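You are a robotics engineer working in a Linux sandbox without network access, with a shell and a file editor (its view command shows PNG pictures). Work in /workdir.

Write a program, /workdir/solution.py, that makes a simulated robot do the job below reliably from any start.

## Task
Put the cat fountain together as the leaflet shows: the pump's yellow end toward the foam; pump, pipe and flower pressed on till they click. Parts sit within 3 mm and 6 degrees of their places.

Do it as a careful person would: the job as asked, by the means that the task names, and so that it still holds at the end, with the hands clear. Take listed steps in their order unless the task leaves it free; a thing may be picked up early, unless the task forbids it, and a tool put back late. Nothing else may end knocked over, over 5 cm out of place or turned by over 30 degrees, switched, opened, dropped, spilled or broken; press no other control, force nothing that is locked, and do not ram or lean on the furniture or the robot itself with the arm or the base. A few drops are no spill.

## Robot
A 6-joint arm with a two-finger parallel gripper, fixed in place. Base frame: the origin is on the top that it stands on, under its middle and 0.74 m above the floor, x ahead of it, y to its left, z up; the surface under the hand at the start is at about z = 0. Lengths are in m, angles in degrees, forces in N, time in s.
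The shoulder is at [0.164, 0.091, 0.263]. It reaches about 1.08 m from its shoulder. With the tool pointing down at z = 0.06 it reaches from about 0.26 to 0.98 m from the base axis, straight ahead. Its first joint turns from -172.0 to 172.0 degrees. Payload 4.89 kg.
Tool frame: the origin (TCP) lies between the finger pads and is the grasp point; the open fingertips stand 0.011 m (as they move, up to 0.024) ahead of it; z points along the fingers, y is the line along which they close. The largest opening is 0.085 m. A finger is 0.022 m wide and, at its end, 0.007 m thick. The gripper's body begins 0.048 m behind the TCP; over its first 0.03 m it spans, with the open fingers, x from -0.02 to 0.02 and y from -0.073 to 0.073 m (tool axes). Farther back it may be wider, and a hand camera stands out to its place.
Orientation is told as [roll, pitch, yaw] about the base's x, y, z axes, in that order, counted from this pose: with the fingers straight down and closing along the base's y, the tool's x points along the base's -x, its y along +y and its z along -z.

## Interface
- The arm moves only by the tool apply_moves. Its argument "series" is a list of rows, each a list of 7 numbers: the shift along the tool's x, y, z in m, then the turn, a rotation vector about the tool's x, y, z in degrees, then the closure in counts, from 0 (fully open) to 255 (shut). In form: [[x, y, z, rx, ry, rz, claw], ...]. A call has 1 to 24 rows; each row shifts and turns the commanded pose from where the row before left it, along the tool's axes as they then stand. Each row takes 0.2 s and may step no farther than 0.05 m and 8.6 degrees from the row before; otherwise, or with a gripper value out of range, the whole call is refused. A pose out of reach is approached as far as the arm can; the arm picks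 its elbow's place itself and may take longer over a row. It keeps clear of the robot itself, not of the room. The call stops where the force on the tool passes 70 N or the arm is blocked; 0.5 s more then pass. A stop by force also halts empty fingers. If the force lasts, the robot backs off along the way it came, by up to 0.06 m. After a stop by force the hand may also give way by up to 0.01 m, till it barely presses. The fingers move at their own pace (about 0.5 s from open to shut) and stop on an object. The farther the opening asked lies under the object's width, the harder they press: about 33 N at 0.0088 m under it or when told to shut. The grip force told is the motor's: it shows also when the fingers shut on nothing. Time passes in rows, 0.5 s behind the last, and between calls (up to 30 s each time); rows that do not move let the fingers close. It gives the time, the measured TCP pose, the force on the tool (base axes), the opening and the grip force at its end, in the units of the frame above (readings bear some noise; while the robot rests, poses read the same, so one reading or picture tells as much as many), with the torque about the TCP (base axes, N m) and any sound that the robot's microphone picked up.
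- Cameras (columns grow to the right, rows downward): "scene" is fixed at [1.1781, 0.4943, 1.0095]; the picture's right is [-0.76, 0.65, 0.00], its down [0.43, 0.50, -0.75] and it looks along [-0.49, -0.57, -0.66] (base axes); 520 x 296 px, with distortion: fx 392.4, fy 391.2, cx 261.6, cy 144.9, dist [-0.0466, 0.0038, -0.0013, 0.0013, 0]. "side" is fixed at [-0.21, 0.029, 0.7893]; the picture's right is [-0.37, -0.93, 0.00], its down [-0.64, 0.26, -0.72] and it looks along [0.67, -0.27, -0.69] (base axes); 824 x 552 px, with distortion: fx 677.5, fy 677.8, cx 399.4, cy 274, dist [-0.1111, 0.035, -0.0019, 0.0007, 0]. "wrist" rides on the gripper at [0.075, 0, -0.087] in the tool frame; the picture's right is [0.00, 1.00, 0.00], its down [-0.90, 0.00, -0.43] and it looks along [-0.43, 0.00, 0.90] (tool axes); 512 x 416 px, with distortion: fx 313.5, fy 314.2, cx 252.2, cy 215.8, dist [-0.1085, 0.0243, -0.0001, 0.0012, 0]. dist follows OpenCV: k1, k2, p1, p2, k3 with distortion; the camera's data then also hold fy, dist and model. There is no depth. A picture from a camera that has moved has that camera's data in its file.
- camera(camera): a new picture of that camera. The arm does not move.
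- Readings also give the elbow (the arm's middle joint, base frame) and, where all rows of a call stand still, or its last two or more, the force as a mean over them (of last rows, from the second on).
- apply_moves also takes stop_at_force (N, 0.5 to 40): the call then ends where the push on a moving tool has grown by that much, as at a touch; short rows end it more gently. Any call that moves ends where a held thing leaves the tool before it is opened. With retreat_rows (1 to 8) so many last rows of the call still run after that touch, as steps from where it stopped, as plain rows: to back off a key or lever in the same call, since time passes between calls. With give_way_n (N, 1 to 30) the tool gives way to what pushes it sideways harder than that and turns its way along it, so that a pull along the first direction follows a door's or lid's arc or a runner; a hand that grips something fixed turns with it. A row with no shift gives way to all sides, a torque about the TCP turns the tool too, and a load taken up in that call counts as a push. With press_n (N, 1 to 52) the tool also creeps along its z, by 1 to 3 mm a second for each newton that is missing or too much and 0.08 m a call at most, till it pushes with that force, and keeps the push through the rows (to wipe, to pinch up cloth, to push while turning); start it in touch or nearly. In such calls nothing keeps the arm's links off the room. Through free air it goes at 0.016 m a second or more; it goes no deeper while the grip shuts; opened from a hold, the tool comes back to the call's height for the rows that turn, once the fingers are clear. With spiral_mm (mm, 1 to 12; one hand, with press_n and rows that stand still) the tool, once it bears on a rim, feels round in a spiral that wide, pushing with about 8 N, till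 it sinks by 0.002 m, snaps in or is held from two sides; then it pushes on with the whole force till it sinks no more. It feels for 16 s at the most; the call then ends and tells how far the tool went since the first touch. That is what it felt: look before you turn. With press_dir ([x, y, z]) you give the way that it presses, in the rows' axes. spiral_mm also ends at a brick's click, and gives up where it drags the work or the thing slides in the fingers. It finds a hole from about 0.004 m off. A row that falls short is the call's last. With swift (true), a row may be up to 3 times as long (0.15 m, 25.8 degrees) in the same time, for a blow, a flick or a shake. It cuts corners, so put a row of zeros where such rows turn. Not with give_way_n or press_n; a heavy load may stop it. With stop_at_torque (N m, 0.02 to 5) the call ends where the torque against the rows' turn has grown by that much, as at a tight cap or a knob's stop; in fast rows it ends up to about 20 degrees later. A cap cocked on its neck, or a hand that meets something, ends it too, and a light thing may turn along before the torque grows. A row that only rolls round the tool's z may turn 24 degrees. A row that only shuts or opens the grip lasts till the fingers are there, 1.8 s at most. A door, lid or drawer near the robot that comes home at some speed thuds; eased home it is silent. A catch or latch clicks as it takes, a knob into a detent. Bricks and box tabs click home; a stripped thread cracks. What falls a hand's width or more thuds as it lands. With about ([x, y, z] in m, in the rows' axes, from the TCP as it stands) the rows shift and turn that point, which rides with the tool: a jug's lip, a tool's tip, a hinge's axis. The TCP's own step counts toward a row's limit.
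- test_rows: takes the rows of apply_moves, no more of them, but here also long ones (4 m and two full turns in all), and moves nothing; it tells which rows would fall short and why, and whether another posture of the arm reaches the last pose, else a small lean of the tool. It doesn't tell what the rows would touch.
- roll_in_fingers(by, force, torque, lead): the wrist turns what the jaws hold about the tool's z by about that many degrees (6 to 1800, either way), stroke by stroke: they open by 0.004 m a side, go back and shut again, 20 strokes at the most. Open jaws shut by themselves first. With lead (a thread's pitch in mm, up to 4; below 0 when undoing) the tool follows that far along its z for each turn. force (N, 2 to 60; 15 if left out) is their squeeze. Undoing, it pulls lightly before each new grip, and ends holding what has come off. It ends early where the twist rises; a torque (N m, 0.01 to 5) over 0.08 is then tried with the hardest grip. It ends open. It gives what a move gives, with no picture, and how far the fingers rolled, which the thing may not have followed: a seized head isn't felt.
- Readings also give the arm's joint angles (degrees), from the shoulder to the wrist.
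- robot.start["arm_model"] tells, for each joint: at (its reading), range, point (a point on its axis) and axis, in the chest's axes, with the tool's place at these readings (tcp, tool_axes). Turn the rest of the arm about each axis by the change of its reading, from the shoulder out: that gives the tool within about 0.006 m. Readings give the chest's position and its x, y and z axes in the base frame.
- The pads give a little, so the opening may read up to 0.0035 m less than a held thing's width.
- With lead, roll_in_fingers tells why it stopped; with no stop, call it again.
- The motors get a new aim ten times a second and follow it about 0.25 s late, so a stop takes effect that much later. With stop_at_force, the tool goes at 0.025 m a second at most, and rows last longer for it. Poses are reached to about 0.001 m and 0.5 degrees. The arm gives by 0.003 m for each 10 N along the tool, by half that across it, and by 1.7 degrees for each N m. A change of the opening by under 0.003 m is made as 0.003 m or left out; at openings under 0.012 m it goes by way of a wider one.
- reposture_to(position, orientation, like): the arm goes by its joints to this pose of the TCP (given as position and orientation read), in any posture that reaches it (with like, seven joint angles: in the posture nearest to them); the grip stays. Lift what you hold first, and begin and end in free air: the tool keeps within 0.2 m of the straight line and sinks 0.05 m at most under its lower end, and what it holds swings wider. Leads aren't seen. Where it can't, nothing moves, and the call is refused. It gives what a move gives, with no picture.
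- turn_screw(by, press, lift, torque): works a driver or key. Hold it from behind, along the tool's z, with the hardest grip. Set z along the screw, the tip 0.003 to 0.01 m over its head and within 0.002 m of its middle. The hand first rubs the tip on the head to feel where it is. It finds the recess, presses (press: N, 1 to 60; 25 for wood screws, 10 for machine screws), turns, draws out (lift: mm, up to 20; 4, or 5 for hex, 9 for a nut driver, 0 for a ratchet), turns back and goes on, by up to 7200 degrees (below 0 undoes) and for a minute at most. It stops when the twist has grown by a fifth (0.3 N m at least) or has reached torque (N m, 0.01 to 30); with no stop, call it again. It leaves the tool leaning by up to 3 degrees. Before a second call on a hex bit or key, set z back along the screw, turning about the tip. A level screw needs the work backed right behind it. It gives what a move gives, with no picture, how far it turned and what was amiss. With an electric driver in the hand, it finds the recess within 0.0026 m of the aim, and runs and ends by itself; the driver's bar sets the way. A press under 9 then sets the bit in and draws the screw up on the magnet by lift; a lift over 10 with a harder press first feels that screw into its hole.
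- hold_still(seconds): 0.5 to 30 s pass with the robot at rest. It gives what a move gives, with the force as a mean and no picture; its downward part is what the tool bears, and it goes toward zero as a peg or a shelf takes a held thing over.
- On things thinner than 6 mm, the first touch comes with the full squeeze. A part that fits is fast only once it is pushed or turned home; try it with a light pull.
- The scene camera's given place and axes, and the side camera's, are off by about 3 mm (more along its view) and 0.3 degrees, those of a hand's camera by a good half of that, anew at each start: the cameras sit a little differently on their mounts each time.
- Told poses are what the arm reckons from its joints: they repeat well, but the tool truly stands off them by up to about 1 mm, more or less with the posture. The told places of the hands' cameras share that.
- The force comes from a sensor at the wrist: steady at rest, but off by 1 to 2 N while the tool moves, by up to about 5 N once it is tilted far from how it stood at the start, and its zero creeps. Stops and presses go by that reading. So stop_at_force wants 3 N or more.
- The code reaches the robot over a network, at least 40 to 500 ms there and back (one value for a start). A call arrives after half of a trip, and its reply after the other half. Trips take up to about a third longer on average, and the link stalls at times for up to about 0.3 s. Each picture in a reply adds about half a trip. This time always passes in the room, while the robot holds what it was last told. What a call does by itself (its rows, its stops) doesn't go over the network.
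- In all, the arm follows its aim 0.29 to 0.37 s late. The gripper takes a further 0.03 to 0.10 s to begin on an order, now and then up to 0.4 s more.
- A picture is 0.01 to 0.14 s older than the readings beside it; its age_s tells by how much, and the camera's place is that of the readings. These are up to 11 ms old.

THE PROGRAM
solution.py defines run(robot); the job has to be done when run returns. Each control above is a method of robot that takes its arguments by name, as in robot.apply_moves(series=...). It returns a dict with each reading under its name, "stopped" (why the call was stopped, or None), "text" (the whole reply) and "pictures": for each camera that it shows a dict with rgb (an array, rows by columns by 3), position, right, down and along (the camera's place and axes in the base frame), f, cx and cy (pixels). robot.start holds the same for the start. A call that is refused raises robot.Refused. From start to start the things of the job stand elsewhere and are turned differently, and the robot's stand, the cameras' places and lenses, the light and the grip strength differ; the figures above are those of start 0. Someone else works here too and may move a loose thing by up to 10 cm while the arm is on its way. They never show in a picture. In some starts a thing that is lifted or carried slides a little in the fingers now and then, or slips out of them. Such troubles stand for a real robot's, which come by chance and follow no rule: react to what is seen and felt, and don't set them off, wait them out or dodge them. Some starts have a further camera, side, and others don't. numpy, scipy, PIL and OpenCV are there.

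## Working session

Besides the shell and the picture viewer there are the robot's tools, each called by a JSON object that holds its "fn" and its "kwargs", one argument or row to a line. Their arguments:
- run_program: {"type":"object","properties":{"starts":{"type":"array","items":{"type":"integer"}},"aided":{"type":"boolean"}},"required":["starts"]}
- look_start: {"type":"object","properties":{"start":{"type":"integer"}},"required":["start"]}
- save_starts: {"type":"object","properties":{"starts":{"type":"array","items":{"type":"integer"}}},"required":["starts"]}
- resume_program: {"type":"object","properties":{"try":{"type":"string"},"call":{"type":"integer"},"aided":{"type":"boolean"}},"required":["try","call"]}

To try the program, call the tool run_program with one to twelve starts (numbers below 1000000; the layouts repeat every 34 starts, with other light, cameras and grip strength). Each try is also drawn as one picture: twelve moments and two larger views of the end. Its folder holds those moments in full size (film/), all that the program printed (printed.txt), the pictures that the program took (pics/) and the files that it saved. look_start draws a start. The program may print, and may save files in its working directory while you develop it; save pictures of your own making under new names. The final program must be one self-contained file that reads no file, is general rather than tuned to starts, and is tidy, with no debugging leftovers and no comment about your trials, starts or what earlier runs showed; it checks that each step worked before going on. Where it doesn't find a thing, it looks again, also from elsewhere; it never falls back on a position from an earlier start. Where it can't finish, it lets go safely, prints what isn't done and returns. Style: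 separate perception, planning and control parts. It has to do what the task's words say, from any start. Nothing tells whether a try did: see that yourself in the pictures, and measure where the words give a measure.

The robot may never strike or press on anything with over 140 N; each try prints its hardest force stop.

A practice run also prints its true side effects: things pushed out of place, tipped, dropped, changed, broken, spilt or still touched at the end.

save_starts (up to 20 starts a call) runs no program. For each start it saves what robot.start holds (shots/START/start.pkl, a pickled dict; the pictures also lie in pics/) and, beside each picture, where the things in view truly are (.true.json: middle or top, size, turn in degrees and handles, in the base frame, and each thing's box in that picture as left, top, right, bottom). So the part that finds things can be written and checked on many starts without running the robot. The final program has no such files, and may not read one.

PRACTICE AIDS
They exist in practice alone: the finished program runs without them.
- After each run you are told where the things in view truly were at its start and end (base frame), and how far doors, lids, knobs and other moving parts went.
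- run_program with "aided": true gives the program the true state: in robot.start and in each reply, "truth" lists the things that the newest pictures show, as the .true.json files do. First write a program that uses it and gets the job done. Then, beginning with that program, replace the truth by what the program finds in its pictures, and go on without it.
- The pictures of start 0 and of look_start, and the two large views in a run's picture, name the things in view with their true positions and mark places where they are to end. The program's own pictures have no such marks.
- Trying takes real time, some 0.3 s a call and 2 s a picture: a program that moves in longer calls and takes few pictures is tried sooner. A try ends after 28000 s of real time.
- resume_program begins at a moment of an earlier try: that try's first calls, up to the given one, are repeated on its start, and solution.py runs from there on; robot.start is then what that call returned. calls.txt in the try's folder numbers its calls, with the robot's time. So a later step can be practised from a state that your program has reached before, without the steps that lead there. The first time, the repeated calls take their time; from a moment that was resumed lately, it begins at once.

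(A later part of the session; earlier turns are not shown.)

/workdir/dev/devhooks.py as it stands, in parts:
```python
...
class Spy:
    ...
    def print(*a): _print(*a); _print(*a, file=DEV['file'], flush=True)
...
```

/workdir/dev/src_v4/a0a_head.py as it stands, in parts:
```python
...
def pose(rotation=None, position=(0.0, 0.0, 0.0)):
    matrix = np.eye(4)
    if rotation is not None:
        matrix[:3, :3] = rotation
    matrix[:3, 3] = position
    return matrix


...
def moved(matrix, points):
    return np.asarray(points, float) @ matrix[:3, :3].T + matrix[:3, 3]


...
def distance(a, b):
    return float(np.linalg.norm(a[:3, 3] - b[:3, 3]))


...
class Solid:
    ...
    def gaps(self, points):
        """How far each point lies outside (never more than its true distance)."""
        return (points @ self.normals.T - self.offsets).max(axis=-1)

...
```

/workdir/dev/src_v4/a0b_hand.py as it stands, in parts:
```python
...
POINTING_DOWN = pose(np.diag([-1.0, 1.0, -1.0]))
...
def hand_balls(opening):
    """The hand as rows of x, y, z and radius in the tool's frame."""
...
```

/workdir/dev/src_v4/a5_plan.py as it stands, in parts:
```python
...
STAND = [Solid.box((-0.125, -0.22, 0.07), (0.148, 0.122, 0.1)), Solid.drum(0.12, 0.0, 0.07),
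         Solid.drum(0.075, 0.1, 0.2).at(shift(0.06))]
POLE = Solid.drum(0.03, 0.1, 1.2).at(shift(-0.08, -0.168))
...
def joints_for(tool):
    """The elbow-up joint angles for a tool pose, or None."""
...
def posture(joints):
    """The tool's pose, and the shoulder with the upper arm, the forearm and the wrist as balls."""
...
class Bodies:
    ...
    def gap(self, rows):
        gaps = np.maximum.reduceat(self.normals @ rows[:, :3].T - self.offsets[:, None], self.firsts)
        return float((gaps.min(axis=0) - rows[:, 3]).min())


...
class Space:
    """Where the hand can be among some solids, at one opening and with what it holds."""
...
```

```bash
cd /workdir/dev; cat src/a7_arm.py; ls ../runs/ 2>/dev/null | tail -15; cat show.sh; d=$(ls -d ../*/023*61* | head -1); echo $d; ls $d | head -20; grep -n "" $d/calls.txt | sed -n 75,100p | cut -c1-400
```

```text
# ======================================================================================
# Control: the arm
# ======================================================================================

class Setback(Exception):
    """Something went wrong in a way that looking again may mend."""


class Arm:
    """Moves the hand. Rows build on the commanded pose, so that is tracked here as the aim."""

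    def __init__(self, robot):
        self.robot, self.claw = robot, 0
        self.clicks = self.pops = 0
        self._read(robot.start)
        self.aim = self.tool

    def _read(self, reply):
        rotation = Rotation.from_euler("xyz", reply["orientation"], degrees=True).as_matrix()
        self.tool = pose(rotation, reply["position"]) @ POINTING_DOWN
        self.opening, self.force = reply["grip_width"], np.array(reply["contact_force"])
        self.grip_force = reply["finger_force"]  #dev
        self.stopped = reply.get("stopped")
        self.clicks += bool(re.search("heard:.*(snap|click)", reply.get("text", "")))
        self.pops += bool(re.search("heard:.*pop", reply.get("text", "")))
        log_reply(self, reply)  #dev

    def _send(self, tools, **options):
        steps = [inverse(a) @ b for a, b in zip([self.aim] + tools, tools)]
        rows = [[*map(float, step[:3, 3]), *map(float, rotation_vector(step)), self.claw] for step in steps]
        self._read(self.robot.apply_moves(series=rows, **options))
        self.aim = self.tool if self.stopped else tools[-1]

    def follow(self, tools):
        """Goes through free air, a row for each pose, and comes to rest."""
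        tools = tools + tools[-1:]
        for first in range(0, len(tools), 24):
            self._send(tools[first:first + 24])
            if self.stopped or distance(self.aim, self.tool) > 0.008:
                self.aim = self.tool
                raise Setback(f"the arm stopped on its way ({self.stopped})")
        astray = distance(self.aim, self.tool) > 0.002 or turn_between(self.aim, self.tool) > 1
        self.aim = between(self.aim, self.tool, 1.0 if astray else 0.3)

    def move(self, goal, length=0.02):
        self.follow(straight(self.aim, goal, length))

    def feel(self, goal, force=4.0, length=0.003):
        """Goes straight toward the goal until it touches something; tells whether it did."""
        start = self.aim
        way = goal[:3, 3] - start[:3, 3]
        self._send(straight(start, goal, max(length, np.linalg.norm(way) / 23)), stop_at_force=force)
        if self.stopped and "row's line" in self.stopped:
            self.aim = between(start, goal, (self.tool[:3, 3] - start[:3, 3]) @ way / (way @ way))
        return bool(self.stopped)

    def press_till_click(self, force, depth):
        """Pushes down step by step, up to this force and depth, and eases off.

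        It ends at the first click, unless a joint has popped open that may need a click of its own.
        """
        start, clicks, top, rest = self.aim, self.clicks, self.tool[2, 3], self.force[2]
        for _ in range(12):
            self._send([raised(self.aim, -0.001), raised(self.aim, -0.002)])
            log("push", self.force, (top - self.tool[2, 3]) * 1e3)  #dev
            done = self.clicks > clicks and not self.pops
            sunk = top - self.tool[2, 3] > depth + 0.002 * self.pops
            if done or sunk or self.stopped or self.force[2] - rest > force:
                break
        self._send(straight(self.aim, self.tool if self.stopped else raised(start, self.tool[2, 3] - top), 0.004))

    def set_opening(self, opening, wait=True):
        self.claw = int(np.clip(round(255 * (1 - opening / WIDEST)), 0, 255))
        if wait:
            self.wait()

    def wait(self):
        self._send([self.aim])

    def asked_opening(self):
        return WIDEST * (1 - self.claw / 255)


021_start60
022_start58
022_start60
023_start61
023_start62
023_start63
023_start64
023_start65
023_start66
023_start67
023_start68
023_start69
023_start70
023_start71
023_start72
#!/bin/bash
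# show.sh 009_37
sed -e "/> hardest press[^/]*\/ stops so far: [0-9]*$/d" -e "s/np.float64//g" -e "s/stopped in row [0-9]*: the force on the tool changed by as much as was asked;.*/TOUCH/" /workdir/runs/${1/_/_start}/log.txt | awk '/\] view /{v=$3; next} {if(v){printf "v%s ",v; v=""} print}'
../runs/023_start61
calls.txt
film
film.png
log.txt
pics
printed.txt
solution.py
v001.pkl
v002.pkl
v003.pkl
v004.pkl
v005.pkl
v006.pkl
v007.pkl
v008.pkl
v009.pkl
v010.pkl
v011.pkl
v012.pkl
v013.pkl
75:75 190.4 s camera
76:76 192.9 s apply_moves
77:77 192.9 s camera
78:78 194.7 s apply_moves
79:79 197.0 s apply_moves
80:80 198.1 s apply_moves
81:81 200.1 s apply_moves
82:82 200.2 s camera
83:83 203.6 s apply_moves
84:84 203.7 s camera
85:85 205.0 s apply_moves
86:86 207.2 s apply_moves
87:87 208.3 s apply_moves
88:88 209.7 s apply_moves
89:89 212.3 s apply_moves
90:90 212.4 s camera
91:91 214.6 s apply_moves
92:92 214.7 s camera
93:93 216.5 s apply_moves
94:94 218.6 s apply_moves
95:95 219.6 s apply_moves
96:96 221.7 s apply_moves
97:97 221.8 s camera
98:98 229.0 s apply_moves
99:99 229.9 s apply_moves
100:100 229.9 s camera
```

```bash
cd /workdir/dev; grep -n -B8 -A3 "touch pipe" ../runs/023_start61/log.txt | head -60 | cut -c1-400; sed -n 100,115p ../runs/023_start61/calls.txt; cat src/a0b_hand.py; cat src/a5_plan.py
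```

```text
102-[222] view 32 check_hold<take
103-[222] held pipe fast [ 0.27  0.07 -0.  ] [-0.   -0.07  0.04] [0.61 0.62 0.61 0.62 0.64]
104-[230] view 33 check_hold<check_both
105-[230] held pipe fast [-0.43  0.    0.1 ] [ 0.01 -0.07 -0.  ] [0.56 0.56 0.55 0.56 0.56]
106-[230] fountain [-0.23 -0.38 -0.03 -0.35] 0.57 437 -0.8,-0.1,-0
107-[233] view 34 check_hold<check_both
108-[233] held pipe fast [-0.3  -0.06  0.08] [0.01 0.01 0.01] [0.6 0.6 0.6 0.6 0.6]
109-[233] fountain [ 0.29  0.21  0.24 -0.04] 0.54 362 -1.0,-0.4,0
110:[237] touch pipe [-0.    0.14  7.72] [-0.07  0.11 -0.25] [ 0.   0.3 -2.6] False
111-pipe: the part has not met its seat
112-[237] view 35 check_hold<recover
113-[237] held pipe fast [-0.28 -0.07  0.09] [ 0.01 -0.    0.01] [0.56 0.55 0.55 0.56 0.56]
--
128-[269] view 41 check_hold<take
129-[269] held pipe fast [ 0.08 -0.02  0.  ] [-0.   -0.06 -0.1 ] [0.61 0.62 0.62 0.62 0.63]
130-[277] view 42 check_hold<check_both
131-[277] held pipe fast [-0.45 -0.11 -0.02] [ 0.02 -0.11  0.01] [0.55 0.55 0.55 0.55 0.56]
132-[277] fountain [-0.18 -0.39 -0.06 -0.29] 0.58 434 -0.8,-0.3,-0
133-[280] view 43 check_hold<check_both
134-[280] held pipe fast [-0.24 -0.19 -0.  ] [ 0.03 -0.01  0.02] [0.57 0.57 0.57 0.57 0.59]
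135-[280] fountain [-0.13 -0.01  0.27 -0.07] 0.56 353 -0.7,-0.3,0
136:[284] touch pipe [ 0.03 -0.06  6.43] [0.09 0.08 0.21] [ 0.2  0.  -1.9] False
137-pipe: the part has not met its seat
138-[284] view 44 check_hold<recover
139-[284] held pipe fast [-0.32 -0.16  0.01] [ 0.01 -0.02  0.02] [0.56 0.56 0.56 0.56 0.56]
--
154-[316] view 50 check_hold<take
155-[316] held pipe fast [ 0.15 -0.08 -0.07] [ 0.    0.03 -0.27] [0.62 0.62 0.62 0.63 0.64]
156-[323] view 51 check_hold<check_both
157-[323] held pipe fast [-0.27 -0.26 -0.08] [ 0.07 -0.1   0.03] [0.57 0.57 0.57 0.57 0.58]
158-[323] fountain [-0.73 -0.34 -0.09 -0.4 ] 0.58 438 -0.5,0.1,-0
159-[326] view 52 check_hold<check_both
160-[326] held pipe fast [-0.14 -0.32 -0.08] [ 0.09 -0.02  0.04] [0.58 0.58 0.57 0.57 0.6 ]
161-[326] fountain [ 0.34  0.21  0.19 -0.16] 0.56 355 -0.8,-0.1,0
162:[330] touch pipe [-0.13  0.05  6.08] [ 0.04 -0.13 -0.24] [ 0.4 -0.2 -1.3] False
163-pipe: the part has not met its seat
164-[330] view 53 check_hold<recover
165-[330] held pipe fast [-0.05 -0.28 -0.04] [ 0.06 -0.02  0.04] [0.56 0.56 0.56 0.56 0.57]
--
180-[362] view 59 check_hold<take
181-[362] held pipe fast [ 0.14  0.07 -0.07] [-0.    0.03  0.07] [0.61 0.61 0.61 0.62 0.63]
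182-[370] view 60 check_hold<check_both
183-[370] held pipe fast [-0.33 -0.05 -0.05] [ 0.01 -0.1   0.  ] [0.57 0.57 0.57 0.57 0.57]
184-[370] fountain [-0.14 -0.34 -0.01 -0.36] 0.59 437 -0.9,-0.1,-0
185-[373] view 61 check_hold<check_both
186-[373] held pipe fast [-0.21 -0.15 -0.06] [ 0.04 -0.03  0.01] [0.59 0.59 0.58 0.59 0.6 ]
187-[373] fountain [ 0.02  0.22  0.17 -0.05] 0.55 361 -0.9,-0.3,0
188:[377] touch pipe [-0.03  0.28  7.53] [-0.1  -0.14  0.12] [-0.1  0.3 -1.6] False
189-pipe: the part has not met its seat
190-[377] view 62 check_hold<recover
191-[377] held pipe fast [-0.15 -0.17 -0.02] [ 0.03 -0.02  0.02] [0.55 0.55 0.55 0.55 0.55]
--
206-[409] view 68 check_hold<take
207-[409] held pipe fast [ 0.33 -0.07 -0.03] [ 0.   -0.03 -0.18] [0.61 0.61 0.62 0.62 0.63]
208-[417] view 69 check_hold<check_both
209-[417] held pipe fast [-0.15 -0.26  0.1 ] [ 0.04 -0.04  0.03] [0.56 0.56 0.56 0.56 0.57]
210-[417] fountain [-0.31 -0.18 -0.06 -0.26] 0.59 440 -0.7,-0.3,-0
211-[420] view 70 check_hold<check_both
212-[420] held pipe fast [-0.1  -0.26  0.09] [0.05 0.03 0.03] [0.58 0.58 0.58 0.58 0.6 ]
213-[420] fountain [ 0.12 -0.2   0.15 -0.01] 0.57 357 -0.8,-0.2,0
100 229.9 s camera
101 231.3 s apply_moves
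102 232.8 s apply_moves
103 232.9 s camera
104 234.3 s apply_moves
105 236.8 s apply_moves
106 236.9 s camera
107 238.9 s apply_moves
108 239.0 s camera
109 240.9 s apply_moves
110 246.2 s apply_moves
111 246.2 s camera
112 247.7 s apply_moves
113 250.1 s apply_moves
114 251.2 s apply_moves
115 252.6 s apply_moves
# ======================================================================================
# Hand model
# ======================================================================================

WIDEST = 0.0853
PAD = 0.011
POINTING_DOWN = pose(np.diag([-1.0, 1.0, -1.0]))
CAMERA_MOUNT = shift(0.075, 0.0, -0.0878) @ turn(Y, -25.5) @ turn(Z, 90)


def tip_reach(opening):
    """How far the fingertips stand ahead of the tool's origin; they swing on an arc."""
    return np.sqrt(0.0571 ** 2 - (0.0376 - (0.085 - opening) / 2) ** 2) - 0.032


def hand_balls(opening):
    """The hand as rows of x, y, z and radius in the tool's frame."""
    inner, tip = opening / 2, tip_reach(opening)
    outline = np.array([(0.02, 0.007, -0.06), (PAD, inner, tip - 0.0375), (PAD, inner, tip), (PAD, inner + 0.007, tip),
                        (0.0135, inner + 0.013, tip - 0.02), (0.0135, inner + 0.018, tip - 0.0375),
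                        (0.0195, inner + 0.032, tip - 0.051), (0.02, 0.07, -0.075)])
    rail = np.vstack([np.linspace(a, b, 2 + int(np.linalg.norm(b - a) / 0.008)) for a, b in zip(outline, outline[1:])])
    fingers = np.vstack([rail * (x, y, 1) for x in (-1, 0, 1) for y in (-1, 1)])
    palm = [(0, 0, -0.068, 0.02), (0, 0, -0.1, 0.041), (0, 0, -0.13, 0.041), (0, 0, -0.16, 0.041)]
    camera = [(0.079, 0, -0.097, 0.03), (0.05, 0, -0.125, 0.025)]
    return np.vstack([np.c_[fingers, np.zeros(len(fingers))], palm, camera])


def hand_solids(opening):
    """What the hand hides from its own camera, in the tool's frame."""
    inner, tip = opening / 2, tip_reach(opening)
    solids = [Solid.box((-0.04, -0.04, -0.2), (0.021, 0.04, -0.047))]
    for side in (-1, 1):
        solids.append(Solid.box((-0.0125, side * (inner - 0.0003), tip - 0.04), (0.0125, side * (inner + 0.014), tip + 0.001)))
        solids.append(Solid.box((-0.02, side * (inner - 0.002), -0.08), (0.02, side * (inner + 0.033), tip - 0.036)))
    return solids


# ======================================================================================
# Planning: the arm and the room
# ======================================================================================

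SHOULDER = np.array([0.06, 0.0, 0.2631])
UPPER_ARM, FOREARM, SIDE_STEP, WRIST_LINK, HAND_LENGTH = 0.425, 0.392, 0.134, 0.1, 0.242
JOINTS_LOW = np.array([-168.0, -30.0, 10.0, -60.0, 20.0, -171.0])
JOINTS_HIGH = np.array([168.0, 108.0, 157.5, 268.0, 160.0, 171.0])
TABLE = Solid.box((-3, -3, -1), (3, 3, 0))
STAND = [Solid.box((-0.125, -0.22, 0.07), (0.148, 0.122, 0.1)), Solid.drum(0.12, 0.0, 0.07),
         Solid.drum(0.075, 0.1, 0.2).at(shift(0.06))]
POLE = Solid.drum(0.03, 0.1, 1.2).at(shift(-0.08, -0.168))
ROW_LENGTH, ROW_TURN = 0.04, 7.5


def cross(a, b):
    return np.array([a[1] * b[2] - a[2] * b[1], a[2] * b[0] - a[0] * b[2], a[0] * b[1] - a[1] * b[0]])


def joints_for(tool):
    """The elbow-up joint angles for a tool pose, or None."""
    ahead = tool[:3, 2]
    wrist = tool[:3, 3] - HAND_LENGTH * ahead - SHOULDER
    radius = np.hypot(wrist[0], wrist[1])
    if radius < SIDE_STEP + 0.01:
        return None
    pan = np.arctan2(wrist[1], wrist[0]) - np.arcsin(SIDE_STEP / radius)
    out, side = np.array([np.cos(pan), np.sin(pan), 0.0]), np.array([-np.sin(pan), np.cos(pan), 0.0])
    link = unit(cross(ahead, side))
    far, high = (wrist - WRIST_LINK * link) @ out, wrist[2] - WRIST_LINK * link[2]
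    cosine = (far ** 2 + high ** 2 - UPPER_ARM ** 2 - FOREARM ** 2) / (2 * UPPER_ARM * FOREARM)
    if abs(cosine) > 1:
        return None
    elbow = np.arccos(cosine)
    lift = np.arctan2(far, high) - np.arctan2(FOREARM * np.sin(elbow), UPPER_ARM + FOREARM * cosine)
    pitch = lift + elbow + np.pi / 2 - np.arctan2(link @ out, link[2])
    roll = np.arctan2(cross(tool[:3, 0], link) @ ahead, -link @ tool[:3, 0])
    return np.degrees([pan, lift, elbow, pitch, np.arccos(np.clip(ahead @ side, -1, 1)), roll])


def balls(start, end, radius, count):
    return np.c_[np.linspace(start, end, count), np.full(count, radius)]


def posture(joints):
    """The tool's pose, and the shoulder with the upper arm, the forearm and the wrist as balls."""
    pan, lift, elbow, pitch, swing, roll = np.radians(joints)
    out, side = np.array([np.cos(pan), np.sin(pan), 0.0]), np.array([-np.sin(pan), np.cos(pan), 0.0])
    upper, lower, link = (out * np.sin(angle) + Z * np.cos(angle)
                          for angle in (lift, lift + elbow, lift + elbow + np.pi / 2 - pitch))
    bend = SHOULDER + UPPER_ARM * upper
    end = bend + FOREARM * lower
    wrist = end + SIDE_STEP * side + WRIST_LINK * link
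    ahead = side * np.cos(swing) + cross(side, link) * np.sin(swing)
    x = -link * np.cos(roll) - cross(ahead, link) * np.sin(roll)
    tool = pose(np.column_stack([x, cross(ahead, x), ahead]), wrist + HAND_LENGTH * ahead)
    near = np.vstack([balls(SHOULDER, SHOULDER + 0.16 * side, 0.06, 4), balls(SHOULDER - 0.1 * Z, SHOULDER, 0.06, 3),
                      balls(SHOULDER + 0.138 * side, bend + 0.138 * side, 0.052, 9)])
    middle = np.vstack([balls(bend, bend + 0.138 * side, 0.06, 4),
                        balls(bend + 0.015 * side, end + 0.015 * side, 0.076, 9)])
    far = np.vstack([balls(end - 0.013 * side, end + 0.127 * side, 0.042, 4),
                     balls(wrist - 0.11 * link, wrist + 0.01 * link, 0.042, 4),
                     balls(wrist - 0.02 * ahead, wrist + 0.07 * ahead, 0.042, 3)])
    return tool, near, middle, far


class Bodies:
    """Many solids, to be measured against many balls at once."""

    def __init__(self, solids):
        self.normals = np.vstack([solid.normals for solid in solids])
        self.offsets = np.concatenate([solid.offsets for solid in solids])
        self.firsts = np.cumsum([0] + [len(solid.offsets) for solid in solids[:-1]])

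    def gap(self, rows):
        gaps = np.maximum.reduceat(self.normals @ rows[:, :3].T - self.offsets[:, None], self.firsts)
        return float((gaps.min(axis=0) - rows[:, 3]).min())


def straight(start, goal, length=ROW_LENGTH):
    """Poses along the straight line to the goal, one for each row."""
    count = int(np.ceil(max(distance(start, goal) / length, turn_between(start, goal) / ROW_TURN, 1)))
    return [between(start, goal, (index + 1) / count) for index in range(count)]


class Space:
    """Where the hand can be among some solids, at one opening and with what it holds."""

    STAND, POLE = Bodies(STAND), Bodies([POLE])

    def __init__(self, solids, opening, load=np.zeros((0, 3))):
        self.room = Bodies([TABLE] + solids)
        self.hand = np.vstack([hand_balls(opening), np.c_[load, np.zeros(len(load))]])

    def clearance(self, tool):
        """The gap to the room; below zero also where the arm cannot take this pose."""
        joints = joints_for(tool)
        if joints is None:
            return -1.0
        slack = 0.02 * min((joints - JOINTS_LOW).min(), (JOINTS_HIGH - joints).min())
        _, near, middle, far = posture(joints)
        hand = np.c_[moved(tool, self.hand[:, :3]), self.hand[:, 3]]
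        outer = np.vstack([hand, far])
        own = min((spatial.distance.cdist(outer[:, :3], near[:, :3]) - outer[:, 3:] - near[:, 3]).min(),
                  self.STAND.gap(outer), self.POLE.gap(np.vstack([outer, middle, near])))
        thick = hand[:, 3] > 0
        return min(slack, 5 * (own - 0.014), self.room.gap(hand[~thick]),
                   self.room.gap(np.vstack([hand[thick], far, middle])) - 0.008)

    def least_clearance(self, start, goal):
        least = self.clearance(start)
        for tool in straight(start, goal, 0.012):
            if least < 0:
                break
            least = min(least, self.clearance(tool))
        return least

    def _sweep(self, first, last, needed):
        """The poses of a move by the joints, one for each row, or None if it comes too close."""
        rough = [posture(joints)[0] for joints in np.linspace(first, last, 9)]
        rows = 8 * max(max(distance(a, b) / ROW_LENGTH, turn_between(a, b) / ROW_TURN) for a, b in zip(rough, rough[1:]))
        tools = [posture(joints)[0] for joints in np.linspace(first, last, 2 * int(rows + 1) + 1)[1:]]
        if all(self.clearance(tool) >= needed(tool) for tool in tools[3::4] + tools):
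            return tools[1::2]
        return None

    def route(self, start, goal):
        """A clear way to the goal, as direct as may be, or None."""
        return self._route(start, goal, 0.025) or self._route(start, goal, 0.008)

    def _route(self, start, goal, margin):
        ends = [(end, self.clearance(end) - 0.002) for end in (start, goal)]
        if ends[0][1] < -0.9 or ends[1][1] < -0.002:
            return None

        def needed(tool):
            return min([margin] + [gap + 0.15 * distance(tool, end) for end, gap in ends])

        stops = [start, goal] + [via for via in detours(start) + detours(goal) if self.clearance(via) >= needed(via)]
        joints = [joints_for(stop) for stop in stops]
        lengths = np.array([[0.02 + distance(a, b) + turn_between(a, b) / 900 for a in stops] for b in stops])
        sweeps = {}
        while True:
            before = csgraph.dijkstra(lengths, indices=0, return_predecessors=True)[1]
            if before[1] < 0:
                return None
            legs = [(before[1], 1)]
            while legs[0][0] != 0:
                legs.insert(0, (before[legs[0][0]], legs[0][0]))
            for a, b in legs:
                sweeps[a, b] = sweeps.get((a, b)) or self._sweep(joints[a], joints[b], needed)
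                if not sweeps[a, b]:
                    lengths[a, b] = 0
                    break
            else:
                return [tool for leg in legs for tool in sweeps[leg]]


def detours(tool):
    """Poses by which to leave or reach a tight one: higher up, farther back, aside, or upright at an easy radius."""
    vias = [raised(tool, height) for height in (0.04, 0.09, 0.15)] + [tool @ shift(z=-back) for back in (0.05, 0.12)]
    vias += [shift(x, y, z) @ tool for x, y in circle(0.07, 6) for z in (0.01, 0.05)]
    joints = joints_for(tool)
    for lift, elbow in ((10.0, 122.0), (0.0, 112.0), (25.0, 85.0)):
        vias.append(posture([np.clip(joints[0], -90, 90), lift, elbow, lift + elbow, 90.0, joints[5]])[0])
    return vias
```

```bash
cd /workdir/dev; cat src/a0a_head.py; cat src/a6_tasks.py; cat build.py; cat mkexp.py
```

```text
"""Puts the cat fountain together in the order of its leaflet.

Pump, foam, riser pipe, filter holder, two carbon filters, dish and flower go into
the bowl one after the other. Each part is found by fitting its edge model to the
hand camera's pictures, is measured again in the fingers, is fed in under force
control, and is checked in its place before the next one is fetched.

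Sections: geometry, part models, perception, planning, control.
Lengths are in metres, angles in degrees, and poses are 4 x 4 matrices.
"""
import copy
import itertools
import re
from collections import namedtuple
from dataclasses import dataclass, field, replace
from functools import cached_property

import cv2
import numpy as np
from scipy import ndimage, spatial
from scipy.sparse import csgraph
from scipy.spatial.transform import Rotation

# ======================================================================================
# Geometry
# ======================================================================================

X, Y, Z = np.eye(3)


def pose(rotation=None, position=(0.0, 0.0, 0.0)):
    matrix = np.eye(4)
    if rotation is not None:
        matrix[:3, :3] = rotation
    matrix[:3, 3] = position
    return matrix


def shift(x=0.0, y=0.0, z=0.0):
    return pose(position=(x, y, z))


def turn(axis, degrees):
    return pose(cv2.Rodrigues(np.radians(degrees) * np.asarray(axis, float))[0])


def nudge(step):
    """Pose from a shift (three lengths) and a rotation vector (three angles)."""
    return pose(cv2.Rodrigues(np.radians(np.asarray(step[3:6], float)))[0], step[:3])


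def flat_pose(x, y, yaw, z=0.0):
    return shift(x, y, z) @ turn(Z, yaw)


def inverse(matrix):
    return pose(matrix[:3, :3].T, -matrix[:3, :3].T @ matrix[:3, 3])


def moved(matrix, points):
    return np.asarray(points, float) @ matrix[:3, :3].T + matrix[:3, 3]


def unit(vectors):
    return vectors / np.maximum(np.linalg.norm(vectors, axis=-1, keepdims=True), 1e-12)


def wrap(angle, period=360.0):
    return (angle + period / 2) % period - period / 2


def heading(vector):
    return np.degrees(np.arctan2(vector[1], vector[0]))


def angle_between(a, b):
    return np.degrees(np.arccos(np.clip(unit(a) @ unit(b), -1.0, 1.0)))


def levelled(matrix):
    """The nearest pose that stands flat on the table."""
    return flat_pose(*matrix[:2, 3], heading(matrix[:2, 0]))


def rotation_vector(matrix):
    return np.degrees(Rotation.from_matrix(matrix[:3, :3]).as_rotvec())


def distance(a, b):
    return float(np.linalg.norm(a[:3, 3] - b[:3, 3]))


def raised(matrix, height):
    return shift(z=height) @ matrix


def between(a, b, share):
    step = inverse(a) @ b
    return a @ nudge(share * np.r_[step[:3, 3], rotation_vector(step)])


def turn_between(a, b):
    return float(np.linalg.norm(rotation_vector(inverse(a) @ b)))


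class Solid:
    """A convex body: the points p with normals @ p <= offsets."""

    def __init__(self, normals, offsets):
        self.normals, self.offsets = normals, offsets

    @classmethod
    def box(cls, low, high):
        return cls(np.vstack([np.eye(3), -np.eye(3)]), np.r_[np.maximum(low, high), -np.minimum(low, high)])

    @classmethod
    def drum(cls, radius, bottom, top, sides=16):
        angles = np.arange(sides) * 2 * np.pi / sides
        normals = np.vstack([np.c_[np.cos(angles), np.sin(angles), 0 * angles], Z, -Z])
        return cls(normals, np.r_[np.full(sides, radius), top, -bottom])

    @classmethod
    def hull(cls, corners, faces):
        """The body round some corners, with these face normals and bevels that keep gaps near its edges true."""
        normals = unit(np.array([normal for normal in itertools.product((-1, 0, 1), repeat=3) if any(normal)] + faces))
        return cls(normals, (np.array(corners) @ normals.T).max(axis=0))

    def at(self, matrix, grown=0.0):
        normals = self.normals @ matrix[:3, :3].T
        return Solid(normals, self.offsets + normals @ matrix[:3, 3] + grown)

    def gaps(self, points):
        """How far each point lies outside (never more than its true distance)."""
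        return (points @ self.normals.T - self.offsets).max(axis=-1)

    def hides(self, points):
        """Whether the body lies between the origin and each point."""
        rate = points @ self.normals.T
        share = self.offsets / np.where(np.abs(rate) < 1e-12, 1e-12, rate)
        enters = np.where(rate < 0, share, 0.0).max(axis=1)
        leaves = np.where(rate >= 0, share, 1.0).min(axis=1)
        return np.maximum(enters, 0.0) < np.minimum(leaves, 1.0)


# ======================================================================================
# Planning: holds, stopovers and viewpoints
# ======================================================================================

BACK_OFF, STEEPEST = 0.04, 66.0
Grip = namedtuple("Grip", "cost opening")
Transfer = namedtuple("Transfer", "cost hold target opening")


def tilt(tool):
    return angle_between(tool[:3, 2], -Z)


def lifted(tool):
    """Just clear of the table, and back the way that the hand came."""
    return raised(tool, 0.012) @ shift(z=-0.02)


def hover_height(kind, seat):
    """How far over its seat a part is measured before it goes in."""
    return max(kind.entry + 0.025, 0.095 - seat[2, 3])


def rise_from(room, thing):
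    """How far a part has to go straight up to be out of the bowl; None for one on the table."""
    inside = (np.abs((inverse(room.bowl.pose) @ thing.pose)[:2, 3]) < (0.1, 0.075)).all()
    return hover_height(thing.kind, thing.pose) if inside else None


class Site:
    """A part at one pose among other solids: how the hand can take it there, or leave it."""

    def __init__(self, kind, where, solids, rise=None, spares=(0.018, 0.012, 0.007), open_side=np.zeros(3)):
        self.where, self.rise, self.spares, self.open_side = where, rise, spares, open_side
        self.solids, self.own = solids, Thing(kind, where).solids()
        self.spaces, self.grips = {}, {}

    def _fits(self, hold, opening):
        if opening not in self.spaces:
            self.spaces[opening] = Space(self.solids + self.own, opening), Space(self.solids, opening)
        beside, holding = self.spaces[opening]
        tool = self.where @ hold.tool
        shut = tool @ shift(z=tip_reach(hold.width) - tip_reach(opening))
        return (beside.least_clearance(shut, tool @ shift(z=-BACK_OFF)) > 0.001
                and holding.least_clearance(tool, raised(tool, self.rise) if self.rise else lifted(tool)) > 0.001)

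    def grip(self, hold):
        """The widest opening that fits for this hold and what it costs, or None."""
        if id(hold) not in self.grips:
            tool, grip = self.where @ hold.tool, None
            if tilt(tool) < STEEPEST and self._fits(hold, hold.width + self.spares[-1]):
                spare = next(spare for spare in self.spares if self._fits(hold, hold.width + spare))
                _, _, elbow, _, _, roll = joints_for(tool)
                strain = max(0.0, 1 - elbow / 20) + 0.2 * (roll / 170) ** 4
                cost = (tilt(tool) / 45) ** 2 + 40 * (self.spares[0] - spare) + strain
                grip = Grip(cost + 0.3 * max(0.0, -tool[:3, 0] @ self.open_side), hold.width + spare)
            self.grips[id(hold)] = grip
        return self.grips[id(hold)]


def from_above(holds, poses):
    """The holds in which the hand comes from above on a part in one of these poses."""
    return [hold for hold in holds if any(tilt(where @ hold.tool) < STEEPEST for where in poses)]


def best_transfer(holds, source, targets, limit=np.inf):
    """The cheapest way to take a part from one site to one of some others, or None."""
    def least_cost(hold, site):
        return hold.cost + (tilt(source.where @ hold.tool) / 45) ** 2 + 1.5 * (tilt(site.where @ hold.tool) / 45) ** 2

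    best = None
    for least, hold, site in sorted(((least_cost(hold, site), hold, site) for hold in holds for site in targets),
                                    key=lambda option: option[0]):
        if least >= (best.cost if best else limit):
            break
        take = source.grip(hold)
        leave = take and site.grip(hold)
        if leave:
            swing = abs(joints_for(source.where @ hold.tool)[5] - joints_for(site.where @ hold.tool)[5])
            cost = hold.cost + take.cost + 1.5 * leave.cost + swing / 900
            if cost < (best.cost if best else limit):
                best = Transfer(cost, hold, site.where, take.opening)
    return best


def stopovers(kind, rest, source, solids, spots):
    """Sites on the bare table where a part can be put down in this rest pose, the handiest first."""
    room = Bodies(solids + STAND)
    points = outline_points(kind)
    places = []
    for spot, yaw in itertools.product(spots, range(0, 360, 30)):
        where = flat_pose(*spot, yaw) @ rest
        gap = room.gap(np.c_[moved(where, points), np.zeros(len(points))])
        if gap > 0.02:
            awkward = abs(np.linalg.norm(spot - SHOULDER[:2]) - 0.55)
            places.append((distance(source, where) + 2 * awkward - 3 * min(gap, 0.08), len(places), where))
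    return [Site(kind, where, solids, spares=(0.012, 0.007)) for *_, where in sorted(places)]


def resting_sites(room, kind, place):
    """Sites to put a part down: this place if it is a free one on the table, then others near it, then any rest."""
    rest, solids = kind.rest_like(place), room.obstacles()
    if abs(place[2, 3] - rest[2, 3]) < 0.0025 and room.has_space_for(Thing(kind, place)):
        yield Site(kind, place, solids, spares=(0.012, 0.007))
    for rest in [rest] + kind.rests + kind.tumbles:
        yield from stopovers(kind, rest, place, solids, room.spots())


def seat_site(room, step, where, solids):
    """A seat as a site. The camera sees it best from the side away from the bowl's middle."""
    outward = unit(room.bowl.pose[:3, :2] @ step.seat[:2, 3])
    return Site(step.kind, where, solids, hover_height(step.kind, where), (0.01, 0.006), outward)


def plan_transfer(room, thing, step, banned):
    """How to bring a part to its seat, and True; where no one hold does it well, to a stopover, and False."""
    kind, solids = thing.kind, room.obstacles(thing)
    holds = [hold for hold in kind.holds
             if all(turn_between(thing.pose @ hold.tool, tool) > 12 or distance(thing.pose @ hold.tool, tool) > 0.011
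                    for tool in banned)]
    source = Site(kind, thing.pose, solids, rise_from(room, thing))
    seats = [seat_site(room, step, where, solids) for where in variants(kind, room.seat(step))]
    direct = best_transfer(holds, source, seats)
    if direct and direct.cost < kind.fair_cost:
        return direct, True
    takers = [hold for hold in holds if source.grip(hold)]
    givers = [hold for hold in holds if any(site.grip(hold) for site in seats)]
    sites = stopovers(kind, kind.rests[0], thing.pose, solids, room.spots())[:150] if takers and givers else []
    setters = from_above(takers, kind.rests[:1])
    for limit, site in itertools.product((kind.fair_cost, direct.cost - 0.5 if direct else np.inf), sites):
        first = best_transfer(setters, source, [site])
        if first and best_transfer(givers, site, seats, limit):
            return first, False
    if sites and not direct:
        return plan_righting(kind, takers, source, seats + sites[:24], solids, room.spots()), False
    return direct, True


def plan_righting(kind, takers, source, goals, solids, spots):
    """A first move for a tumbled part: to more room, or half way over, so that the next one can set it upright."""
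    for rest in [kind.rest_like(source.where)] + kind.tumbles:
        setters = from_above(takers, variants(kind, rest))
        righters = from_above(from_above(kind.holds, [rest]), kind.rests)
        for site in stopovers(kind, rest, source.where, solids, spots)[:60] if setters and righters else []:
            twins = [Site(kind, where, solids, spares=site.spares) for where in variants(kind, site.where)]
            first = best_transfer(setters, source, twins)
            if first and best_transfer(righters, site, goals):
                return first
    return None


def plan_lift(space, tool, rise):
    """The way up from a pick: out of the bowl, or, where there is room, above all that lies about."""
    if rise:
        return straight(tool, raised(tool, rise), 0.006)
    tops = [raised(lifted(tool), height) for height in (0.045, 0.025)]
    top = next((top for top in tops if space.least_clearance(lifted(tool), top) > 0.004), None)
    way = straight(tool, raised(tool, 0.012), 0.006) + [lifted(tool)]
    return way if top is None else way + straight(lifted(tool), top, 0.025)


def plan_retreat(space, tool):
    """The way out of close quarters: back along the fingers, or upward where that is barred."""
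    goals = [tool @ shift(z=-BACK_OFF), raised(tool, BACK_OFF), tool]
    return max(goals, key=lambda goal: min(space.clearance(goal), 0.002))


def plan_peek(space, kind, where, hold):
    """The tool's pose over the bowl. A part as wide as the bowl is held aside, lest it hide the bowl from the camera."""
    tool = where @ hold.tool
    camera = (hold.tool @ CAMERA_MOUNT)[:3, 3] * (1, 1, 0)
    overhang = (outline_points(kind) @ unit(camera)).max() - np.linalg.norm(camera)
    asides = [where @ shift(*(-unit(camera) * (gap + 0.8 * max(0.0, overhang)))) @ hold.tool
              for gap in (0.035, 0.016) if kind.radius > 0.09]
    return next((aside for aside in asides if space.least_clearance(aside, tool) > 0.003), tool)


def plan_release(hold, sites):
    """The first of these sites at which a part held this way can be let go, and the opening for it."""
    for site in sites:
        grip = site.grip(hold)
        if grip:
            return site.where, grip.opening
    return None, None


def plan_press(room, thing):
    """The most upright pose in which the shut fingertips rest on a part's top, or None."""
    space = Space(room.obstacles(thing), 0.0)
    top = moved(thing.pose, (0.0, 0.0, thing.kind.knob))
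    for lean in (0, 8, -8, 16, -16, 25, -25):
        tools = [flat_pose(*top[:2], yaw, top[2]) @ turn(Y, lean) @ POINTING_DOWN @ shift(z=-tip_reach(0.0))
                 for yaw in range(0, 360, 30)]
        tools = [tool for tool in tools if space.least_clearance(tool, raised(tool, 0.03)) > 0.003]
        if tools:
            return min(tools, key=lambda tool: abs(joints_for(tool)[5]))
    return None


def free_space(room, opening):
    """Where the hand can go, with what it holds."""
    if not room.held:
        return Space(room.obstacles(), opening)
    return Space(room.obstacles(), room.hold.width, moved(inverse(room.hold.tool), outline_points(room.held.kind)))


def viewpoints(room, space, tool, point, span, subject=None, unlike=()):
    """Tool poses whose camera sees a point from this far, the best first: near the tool, and unlike some others."""
    joints, screens, options = joints_for(tool), room.screens(subject), []
    for yaw, lean in itertools.product(range(0, 360, 30), (0, 25, -20, 45)):
        option = flat_pose(*point[:2], yaw, point[2]) @ turn(Y, lean) @ POINTING_DOWN @ inverse(CAMERA_MOUNT @ shift(z=span))
        if space.clearance(option) > 0.03:
            to_camera = inverse(option @ CAMERA_MOUNT)
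            hidden = any(solid.at(to_camera).hides(moved(to_camera, [point]))[0] for solid in screens)
            alike = sum(max(0.0, 100 - turn_between(option, other)) / 30 for other in unlike)
            cost = abs(lean - 10) / 60 + 3 * hidden + alike + np.abs(joints_for(option) - joints).max() / 200
            options.append((cost, len(options), option))
    return [option for *_, option in sorted(options)]


class Coverage:
    """Which parts of the table are still to be looked at, those near a point first."""

    def __init__(self, room, near, spread):
        self.room, self.cells = room, room.cells(0.04)
        self.wanted = np.exp(-np.linalg.norm(self.cells[:, :2] - near[:2], axis=1) / spread)
        self.apart = spatial.distance.cdist(self.cells, self.cells)

    def next_point(self, span):
        """Where to look from this far, or None when all has been seen."""
        if (self.wanted > 0).mean() < 0.03:
            return None
        index = np.argmax(np.exp(-(2 * self.apart / span) ** 2) @ self.wanted * (0.3 + (self.wanted > 0)))
        self.wanted[self.apart[index] < 0.2 * span] = 0
        return self.cells[index] + 0.03 * Z

    def cover(self, view, span):
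        seen = moved(inverse(view.camera), self.cells)
        screens = STAND + self.room.leaflet.solids()
        hidden = np.any([solid.hides(seen) for solid in view.blockers(screens)], axis=0)
        self.wanted[view.contains(view.pixels(seen), 35) & (seen[:, 2] < 1.45 * span) & ~hidden] = 0


import sys,re,lib
src=lib.source()
if 'final' in sys.argv:
    src=''.join(l for l in src.splitlines(True) if not l.rstrip().endswith('#dev'))
else:
    src+=open('/workdir/dev/devhooks.py').read()
    for a in sys.argv[1:]: src+=open(a).read()
compile(src,'solution.py','exec')
open('/workdir/solution.py','w').write(src); print(len(src.splitlines()),'lines')
"""mkexp.py run:view body.py -> solution.py that restores the job's state and runs experiment(job)"""
import sys,glob,pickle,base64,subprocess
run,n=sys.argv[1].split(':')
d=pickle.load(open(glob.glob(f'/workdir/runs/{run.replace("_","_start")}/v{int(n):03d}.pkl')[0],'rb'))
import numpy as np
from scipy.spatial.transform import Rotation
if 'camera' not in d:
    p=d['picture']; c=np.eye(4); c[:3,:3]=Rotation.from_matrix(np.column_stack([p['right'],p['down'],p['along']])).as_matrix(); c[:3,3]=p['position']; d['camera']=c@d['mount']
for k in ('png','picture','truth'): d.pop(k)
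open('exp_tail.py','w').write(f'''
import base64
STATE=pickle.loads(base64.b64decode({base64.b64encode(pickle.dumps(d))!r}))
def _run(robot):
    K={{k.name:k for k in (BOWL,PUMP,FOAM,PIPE,HOLDER,FILTER,DISH,FLOWER,LEAFLET)}}; d=STATE
    job=Job(robot); r=job.room=job.scout.room=Room(Thing(BOWL,d['bowl']),Thing(LEAFLET,d['leaflet']))
    r.loose=[Thing(K[k],p) for k,p in d['loose']]; r.seated={{n:Thing(K[k],p,True) for n,k,p in d['seated']}}
    r.held=d['held'] and Thing(K[d['held'][0]],d['held'][1]); r.hold=d['hold'] and Hold(*d['hold'])
    job.scout.mount=inverse(d['tool'])@d['camera']; job.origin=r.bowl.pose
    if r.held: job.grasp=r.hold.tool; job.arm.set_opening(0.62*r.hold.width if r.held.kind.soft else 0.0,False)
    else: job.arm.set_opening(job.arm.opening,False)
    experiment(job)
'''+open(sys.argv[2]).read())
subprocess.run(['python3','build.py','exp_tail.py'])
```

```bash
cd /workdir; cat > solution.py <<'EOF'
import numpy as np
from scipy.spatial.transform import Rotation
def run(robot):
    s=robot.start
    print(s['text'][:900])
    R=Rotation.from_euler('xyz',s['orientation'],degrees=True).as_matrix()@np.diag([-1.,1,-1])
    d=R.T@np.array([0,0,-0.002])
    rows=[[*map(float,d),0,0,0,255]]*10
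    print('TEST',robot.test_rows(series=rows))
    r=robot.apply_moves(series=rows,stop_at_force=4.0)
    print({k:v for k,v in r.items() if k!='pictures'})
EOF
ls runs/023_start61/ | tail -3
```

```text
v117.pkl
v118.pkl
v119.pkl
```

{"fn": "resume_program", "kwargs": {
  "try": "023_start61",
  "call": 104
}}

```text
start 61: the program ran to its end; ended at 237 s after 2 calls; force stops 0; side effects: cf riser is still touched; picture: runs/024_start61/film.png
truly, at the start (base frame, m): fountain bowl middle [0.129, -0.437, 0.035], turned -169.0 degrees; foam strainer middle [0.303, -0.205, 0.014], turned -174.0 degrees; filter holder middle [0.123, -0.677, 0.015], turned -176.0 degrees; carbon filter middle [0.352, -0.538, 0.008], turned 96.0 degrees; carbon filter middle [0.3, -0.907, 0.008], turned 40.0 degrees; drinking dish middle [0.525, -0.157, 0.017], turned -176.0 degrees; fountain pump middle [0.448, -0.318, 0.02], turned -92.0 degrees; riser pipe middle [0.369, -0.74, 0.011], turned -46.0 degrees; flower spout middle [0.461, -0.711, 0.014], turned 93.0 degrees
truly, at the end (base frame, m): fountain bowl middle [0.129, -0.437, 0.035], turned -169.0 degrees; foam strainer middle [0.09, -0.445, 0.02], turned -168.0 degrees; filter holder middle [0.123, -0.677, 0.015], turned -176.0 degrees; carbon filter middle [0.352, -0.538, 0.008], turned 96.0 degrees; carbon filter middle [0.3, -0.907, 0.008], turned 40.0 degrees; drinking dish middle [0.525, -0.157, 0.017], turned -176.0 degrees; fountain pump middle [0.129, -0.437, 0.026], turned -169.0 degrees; riser pipe middle [0.128, -0.437, 0.083], turned 49.0 degrees; flower spout middle [0.461, -0.711, 0.014], turned 93.0 degrees
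time_s: 234.3
position: [0.134, -0.4193, 0.1061]
orientation: [-0.1, -52.4, -109.1]
contact_force: [-0.1, 0.4, -1.9]
ft_torque: [-0.21, 0.16, 0.09]
grip_width: 0.0163
finger_force: 41.9
joint angles: [-89.3, 49.3, 0.0, 152.5, 252.5, 105.6, 12.4]
elbow: [0.071, -0.322, 0.54]
joints allow a turn about the tool's z of: [160.0, -180.0]
chest position: [0.0, 0.0, 0.2631]
chest axes: [[1.0, 0.0, 0.0], [0.0, 1.0, 0.0], [0.0, 0.0, 1.0]]
TEST {'stopped': None, 'text': 'every row is in reach', 'every row is in reach': '', 'pictures': {}}
{'stopped': None, 'text': "time_s: 237.0\nposition: [0.1341, -0.4193, 0.1029]\norientation: [-0.1, -52.4, -109.1]\ncontact_force: [-0.1, 0.3, -2.3]\nft_torque: [-0.24, 0.16, 0.08]\ngrip_width: 0.0163\nfinger_force: 41.4\njoint angles: [-89.3, 50.2, 0.0, 152.3, 253.2, 105.7, 12.4]\nelbow: [0.071, -0.3259, 0.535]\njoints allow a turn about the tool's z of: [160.0, -180.0]\nchest position: [0.0, 0.0, 0.2631]\nchest axes: [[1.0, 0.0, 0.0], [0.0, 1.0, 0.0], [0.0, 0.0, 1.0]]", 'time_s': 237.0, 'position': [0.1341, -0.4193, 0.1029], 'orientation': [-0.1, -52.4, -109.1], 'contact_force': [-0.1, 0.3, -2.3], 'ft_torque': [-0.24, 0.16, 0.08], 'grip_width': 0.0163, 'finger_force': 41.4, 'joint angles': [-89.3, 50.2, 0.0, 152.3, 253.2, 105.7, 12.4], 'elbow': [0.071, -0.3259, 0.535], "joints allow a turn about the tool's z of": [160.0, -180.0], 'chest position': [0.0, 0.0, 0.2631], 'chest axes': [[1.0, 0.0, 0.0], [0.0, 1.0, 0.0], [0.0, 0.0, 1.0]]}
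```

View /workdir/runs/024_start61/film.png

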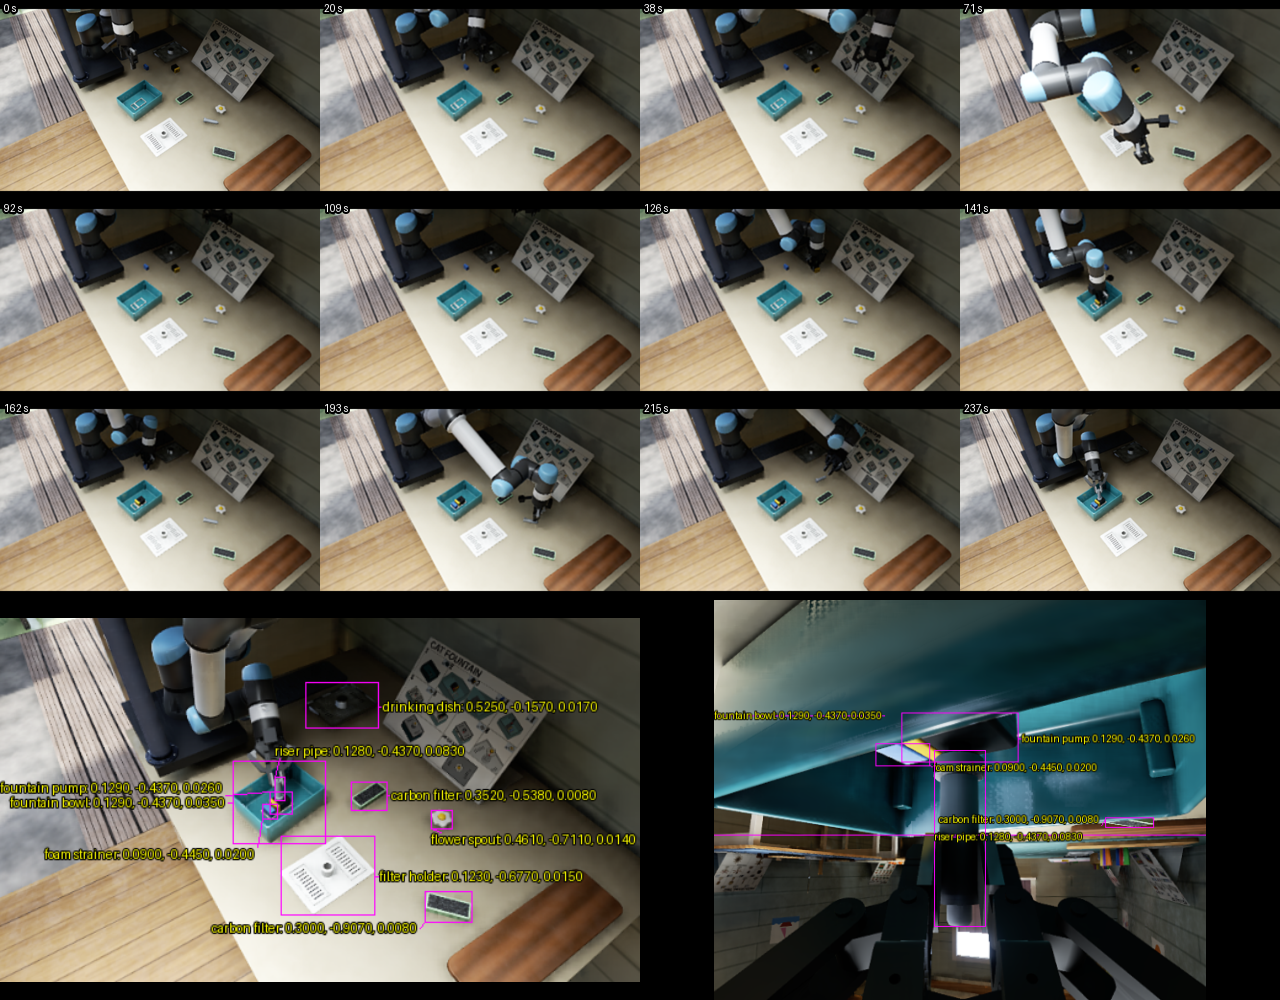

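```bash
cd /workdir/dev; python3 build.py; cat lib.py; cat > t_self.py <<'EOF'
import vw; vw.log=lambda *a:None
from vw import *
import numpy as np
from scipy.spatial.transform import Rotation
def T(p,o): return pose(Rotation.from_euler('xyz',o,degrees=True).as_matrix(),p)@POINTING_DOWN
for z in (0.1061,0.1029,0.095,0.09):
    t=T([0.1341,-0.4193,z],[-0.1,-52.4,-109.1])
    j=joints_for(t); _,near,middle,far=posture(j)
    hb=hand_balls(0.018); hand=np.c_[moved(t,hb[:,:3]),hb[:,3]]
    outer=np.vstack([hand,far])
    D=spatial.distance.cdist(outer[:,:3],near[:,:3])-outer[:,3:]-near[:,3]
    i=np.unravel_index(D.argmin(),D.shape)
    D2=spatial.distance.cdist(hand[:,:3],middle[:,:3])-hand[:,3:]-middle[:,3]
    i2=np.unravel_index(D2.argmin(),D2.shape)
    print(z,j.round(1),'near',D.min().round(4),i[0]-len(hand),i[1],'mid',D2.min().round(4),i2[0]-len(hand),i2[1],'stand',Space.STAND.gap(outer),[ (k,round(float((s.gaps(outer[:,:3])-outer[:,3]).min()),4),int((s.gaps(outer[:,:3])-outer[:,3]).argmin())-len(hand)) for k,s in enumerate(STAND)],'pole',Space.POLE.gap(np.vstack([outer,middle,near])))
    print(far.round(3)); print(hand[-2:].round(3))
EOF
python3 t_self.py
```

```text
2194 lines
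import glob,os
def source(skip=()):
    return ''.join(open(f).read() for f in sorted(glob.glob('/workdir/dev/src/a*.py')) if os.path.basename(f)[:2] not in skip)
0.1061 [-89.2  49.3 152.5 252.4 105.7  12.4] near 0.0514 8 10 mid 0.0279 -3 11 stand 0.026676045708529446 [(0, 0.0267, 4), (1, 0.0644, 0), (2, 0.0596, 1)] pole 0.05139070260435437
[[ 0.05 -0.18  0.18  0.04]
 [ 0.1  -0.18  0.18  0.04]
 [ 0.14 -0.18  0.18  0.04]
 [ 0.19 -0.17  0.18  0.04]
 [ 0.2  -0.17  0.17  0.04]
 [ 0.2  -0.19  0.2   0.04]
 [ 0.2  -0.22  0.23  0.04]
 [ 0.2  -0.24  0.26  0.04]
 [ 0.2  -0.22  0.27  0.04]
 [ 0.19 -0.26  0.24  0.04]
 [ 0.18 -0.29  0.21  0.04]]
[[ 0.17 -0.3   0.1   0.03]
 [ 0.18 -0.3   0.14  0.03]]
0.1029 [-89.2  50.1 152.3 253.1 105.7  12.4] near 0.0513 8 10 mid 0.0275 -3 11 stand 0.02347604570852952 [(0, 0.0235, 4), (1, 0.0612, 0), (2, 0.0596, 1)] pole 0.05139070260435437
[[ 0.05 -0.18  0.17  0.04]
 [ 0.1  -0.18  0.17  0.04]
 [ 0.14 -0.18  0.17  0.04]
 [ 0.19 -0.17  0.17  0.04]
 [ 0.2  -0.17  0.17  0.04]
 [ 0.2  -0.19  0.2   0.04]
 [ 0.2  -0.22  0.23  0.04]
 [ 0.2  -0.24  0.26  0.04]
 [ 0.2  -0.22  0.26  0.04]
 [ 0.19 -0.26  0.23  0.04]
 [ 0.18 -0.29  0.21  0.04]]
[[ 0.17 -0.3   0.1   0.03]
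 [ 0.18 -0.3   0.14  0.03]]
0.095 [-89.2  52.2 151.7 254.6 105.7  12.4] near 0.0512 8 10 mid 0.0259 -3 10 stand 0.015576045708529392 [(0, 0.0156, 4), (1, 0.0533, 0), (2, 0.0596, 1)] pole 0.05139070260435437
[[ 0.05 -0.18  0.17  0.04]
 [ 0.1  -0.18  0.17  0.04]
 [ 0.14 -0.18  0.17  0.04]
 [ 0.19 -0.17  0.17  0.04]
 [ 0.2  -0.17  0.16  0.04]
 [ 0.2  -0.19  0.19  0.04]
 [ 0.2  -0.22  0.22  0.04]
 [ 0.2  -0.24  0.25  0.04]
 [ 0.2  -0.22  0.26  0.04]
 [ 0.19 -0.26  0.23  0.04]
 [ 0.18 -0.29  0.2   0.04]]
[[ 0.17 -0.3   0.09  0.03]
 [ 0.18 -0.3   0.13  0.03]]
0.09 [-89.2  53.5 151.4 255.5 105.7  12.4] near 0.0513 8 10 mid 0.0247 -3 10 stand 0.010576045708529332 [(0, 0.0106, 4), (1, 0.0483, 0), (2, 0.0596, 1)] pole 0.05139070260435437
[[ 0.05 -0.18  0.16  0.04]
 [ 0.1  -0.18  0.16  0.04]
 [ 0.14 -0.18  0.16  0.04]
 [ 0.19 -0.17  0.16  0.04]
 [ 0.2  -0.17  0.15  0.04]
 [ 0.2  -0.19  0.18  0.04]
 [ 0.2  -0.22  0.21  0.04]
 [ 0.2  -0.24  0.24  0.04]
 [ 0.2  -0.22  0.25  0.04]
 [ 0.19 -0.26  0.22  0.04]
 [ 0.18 -0.29  0.2   0.04]]
[[ 0.17 -0.3   0.09  0.03]
 [ 0.18 -0.3   0.13  0.03]]
```

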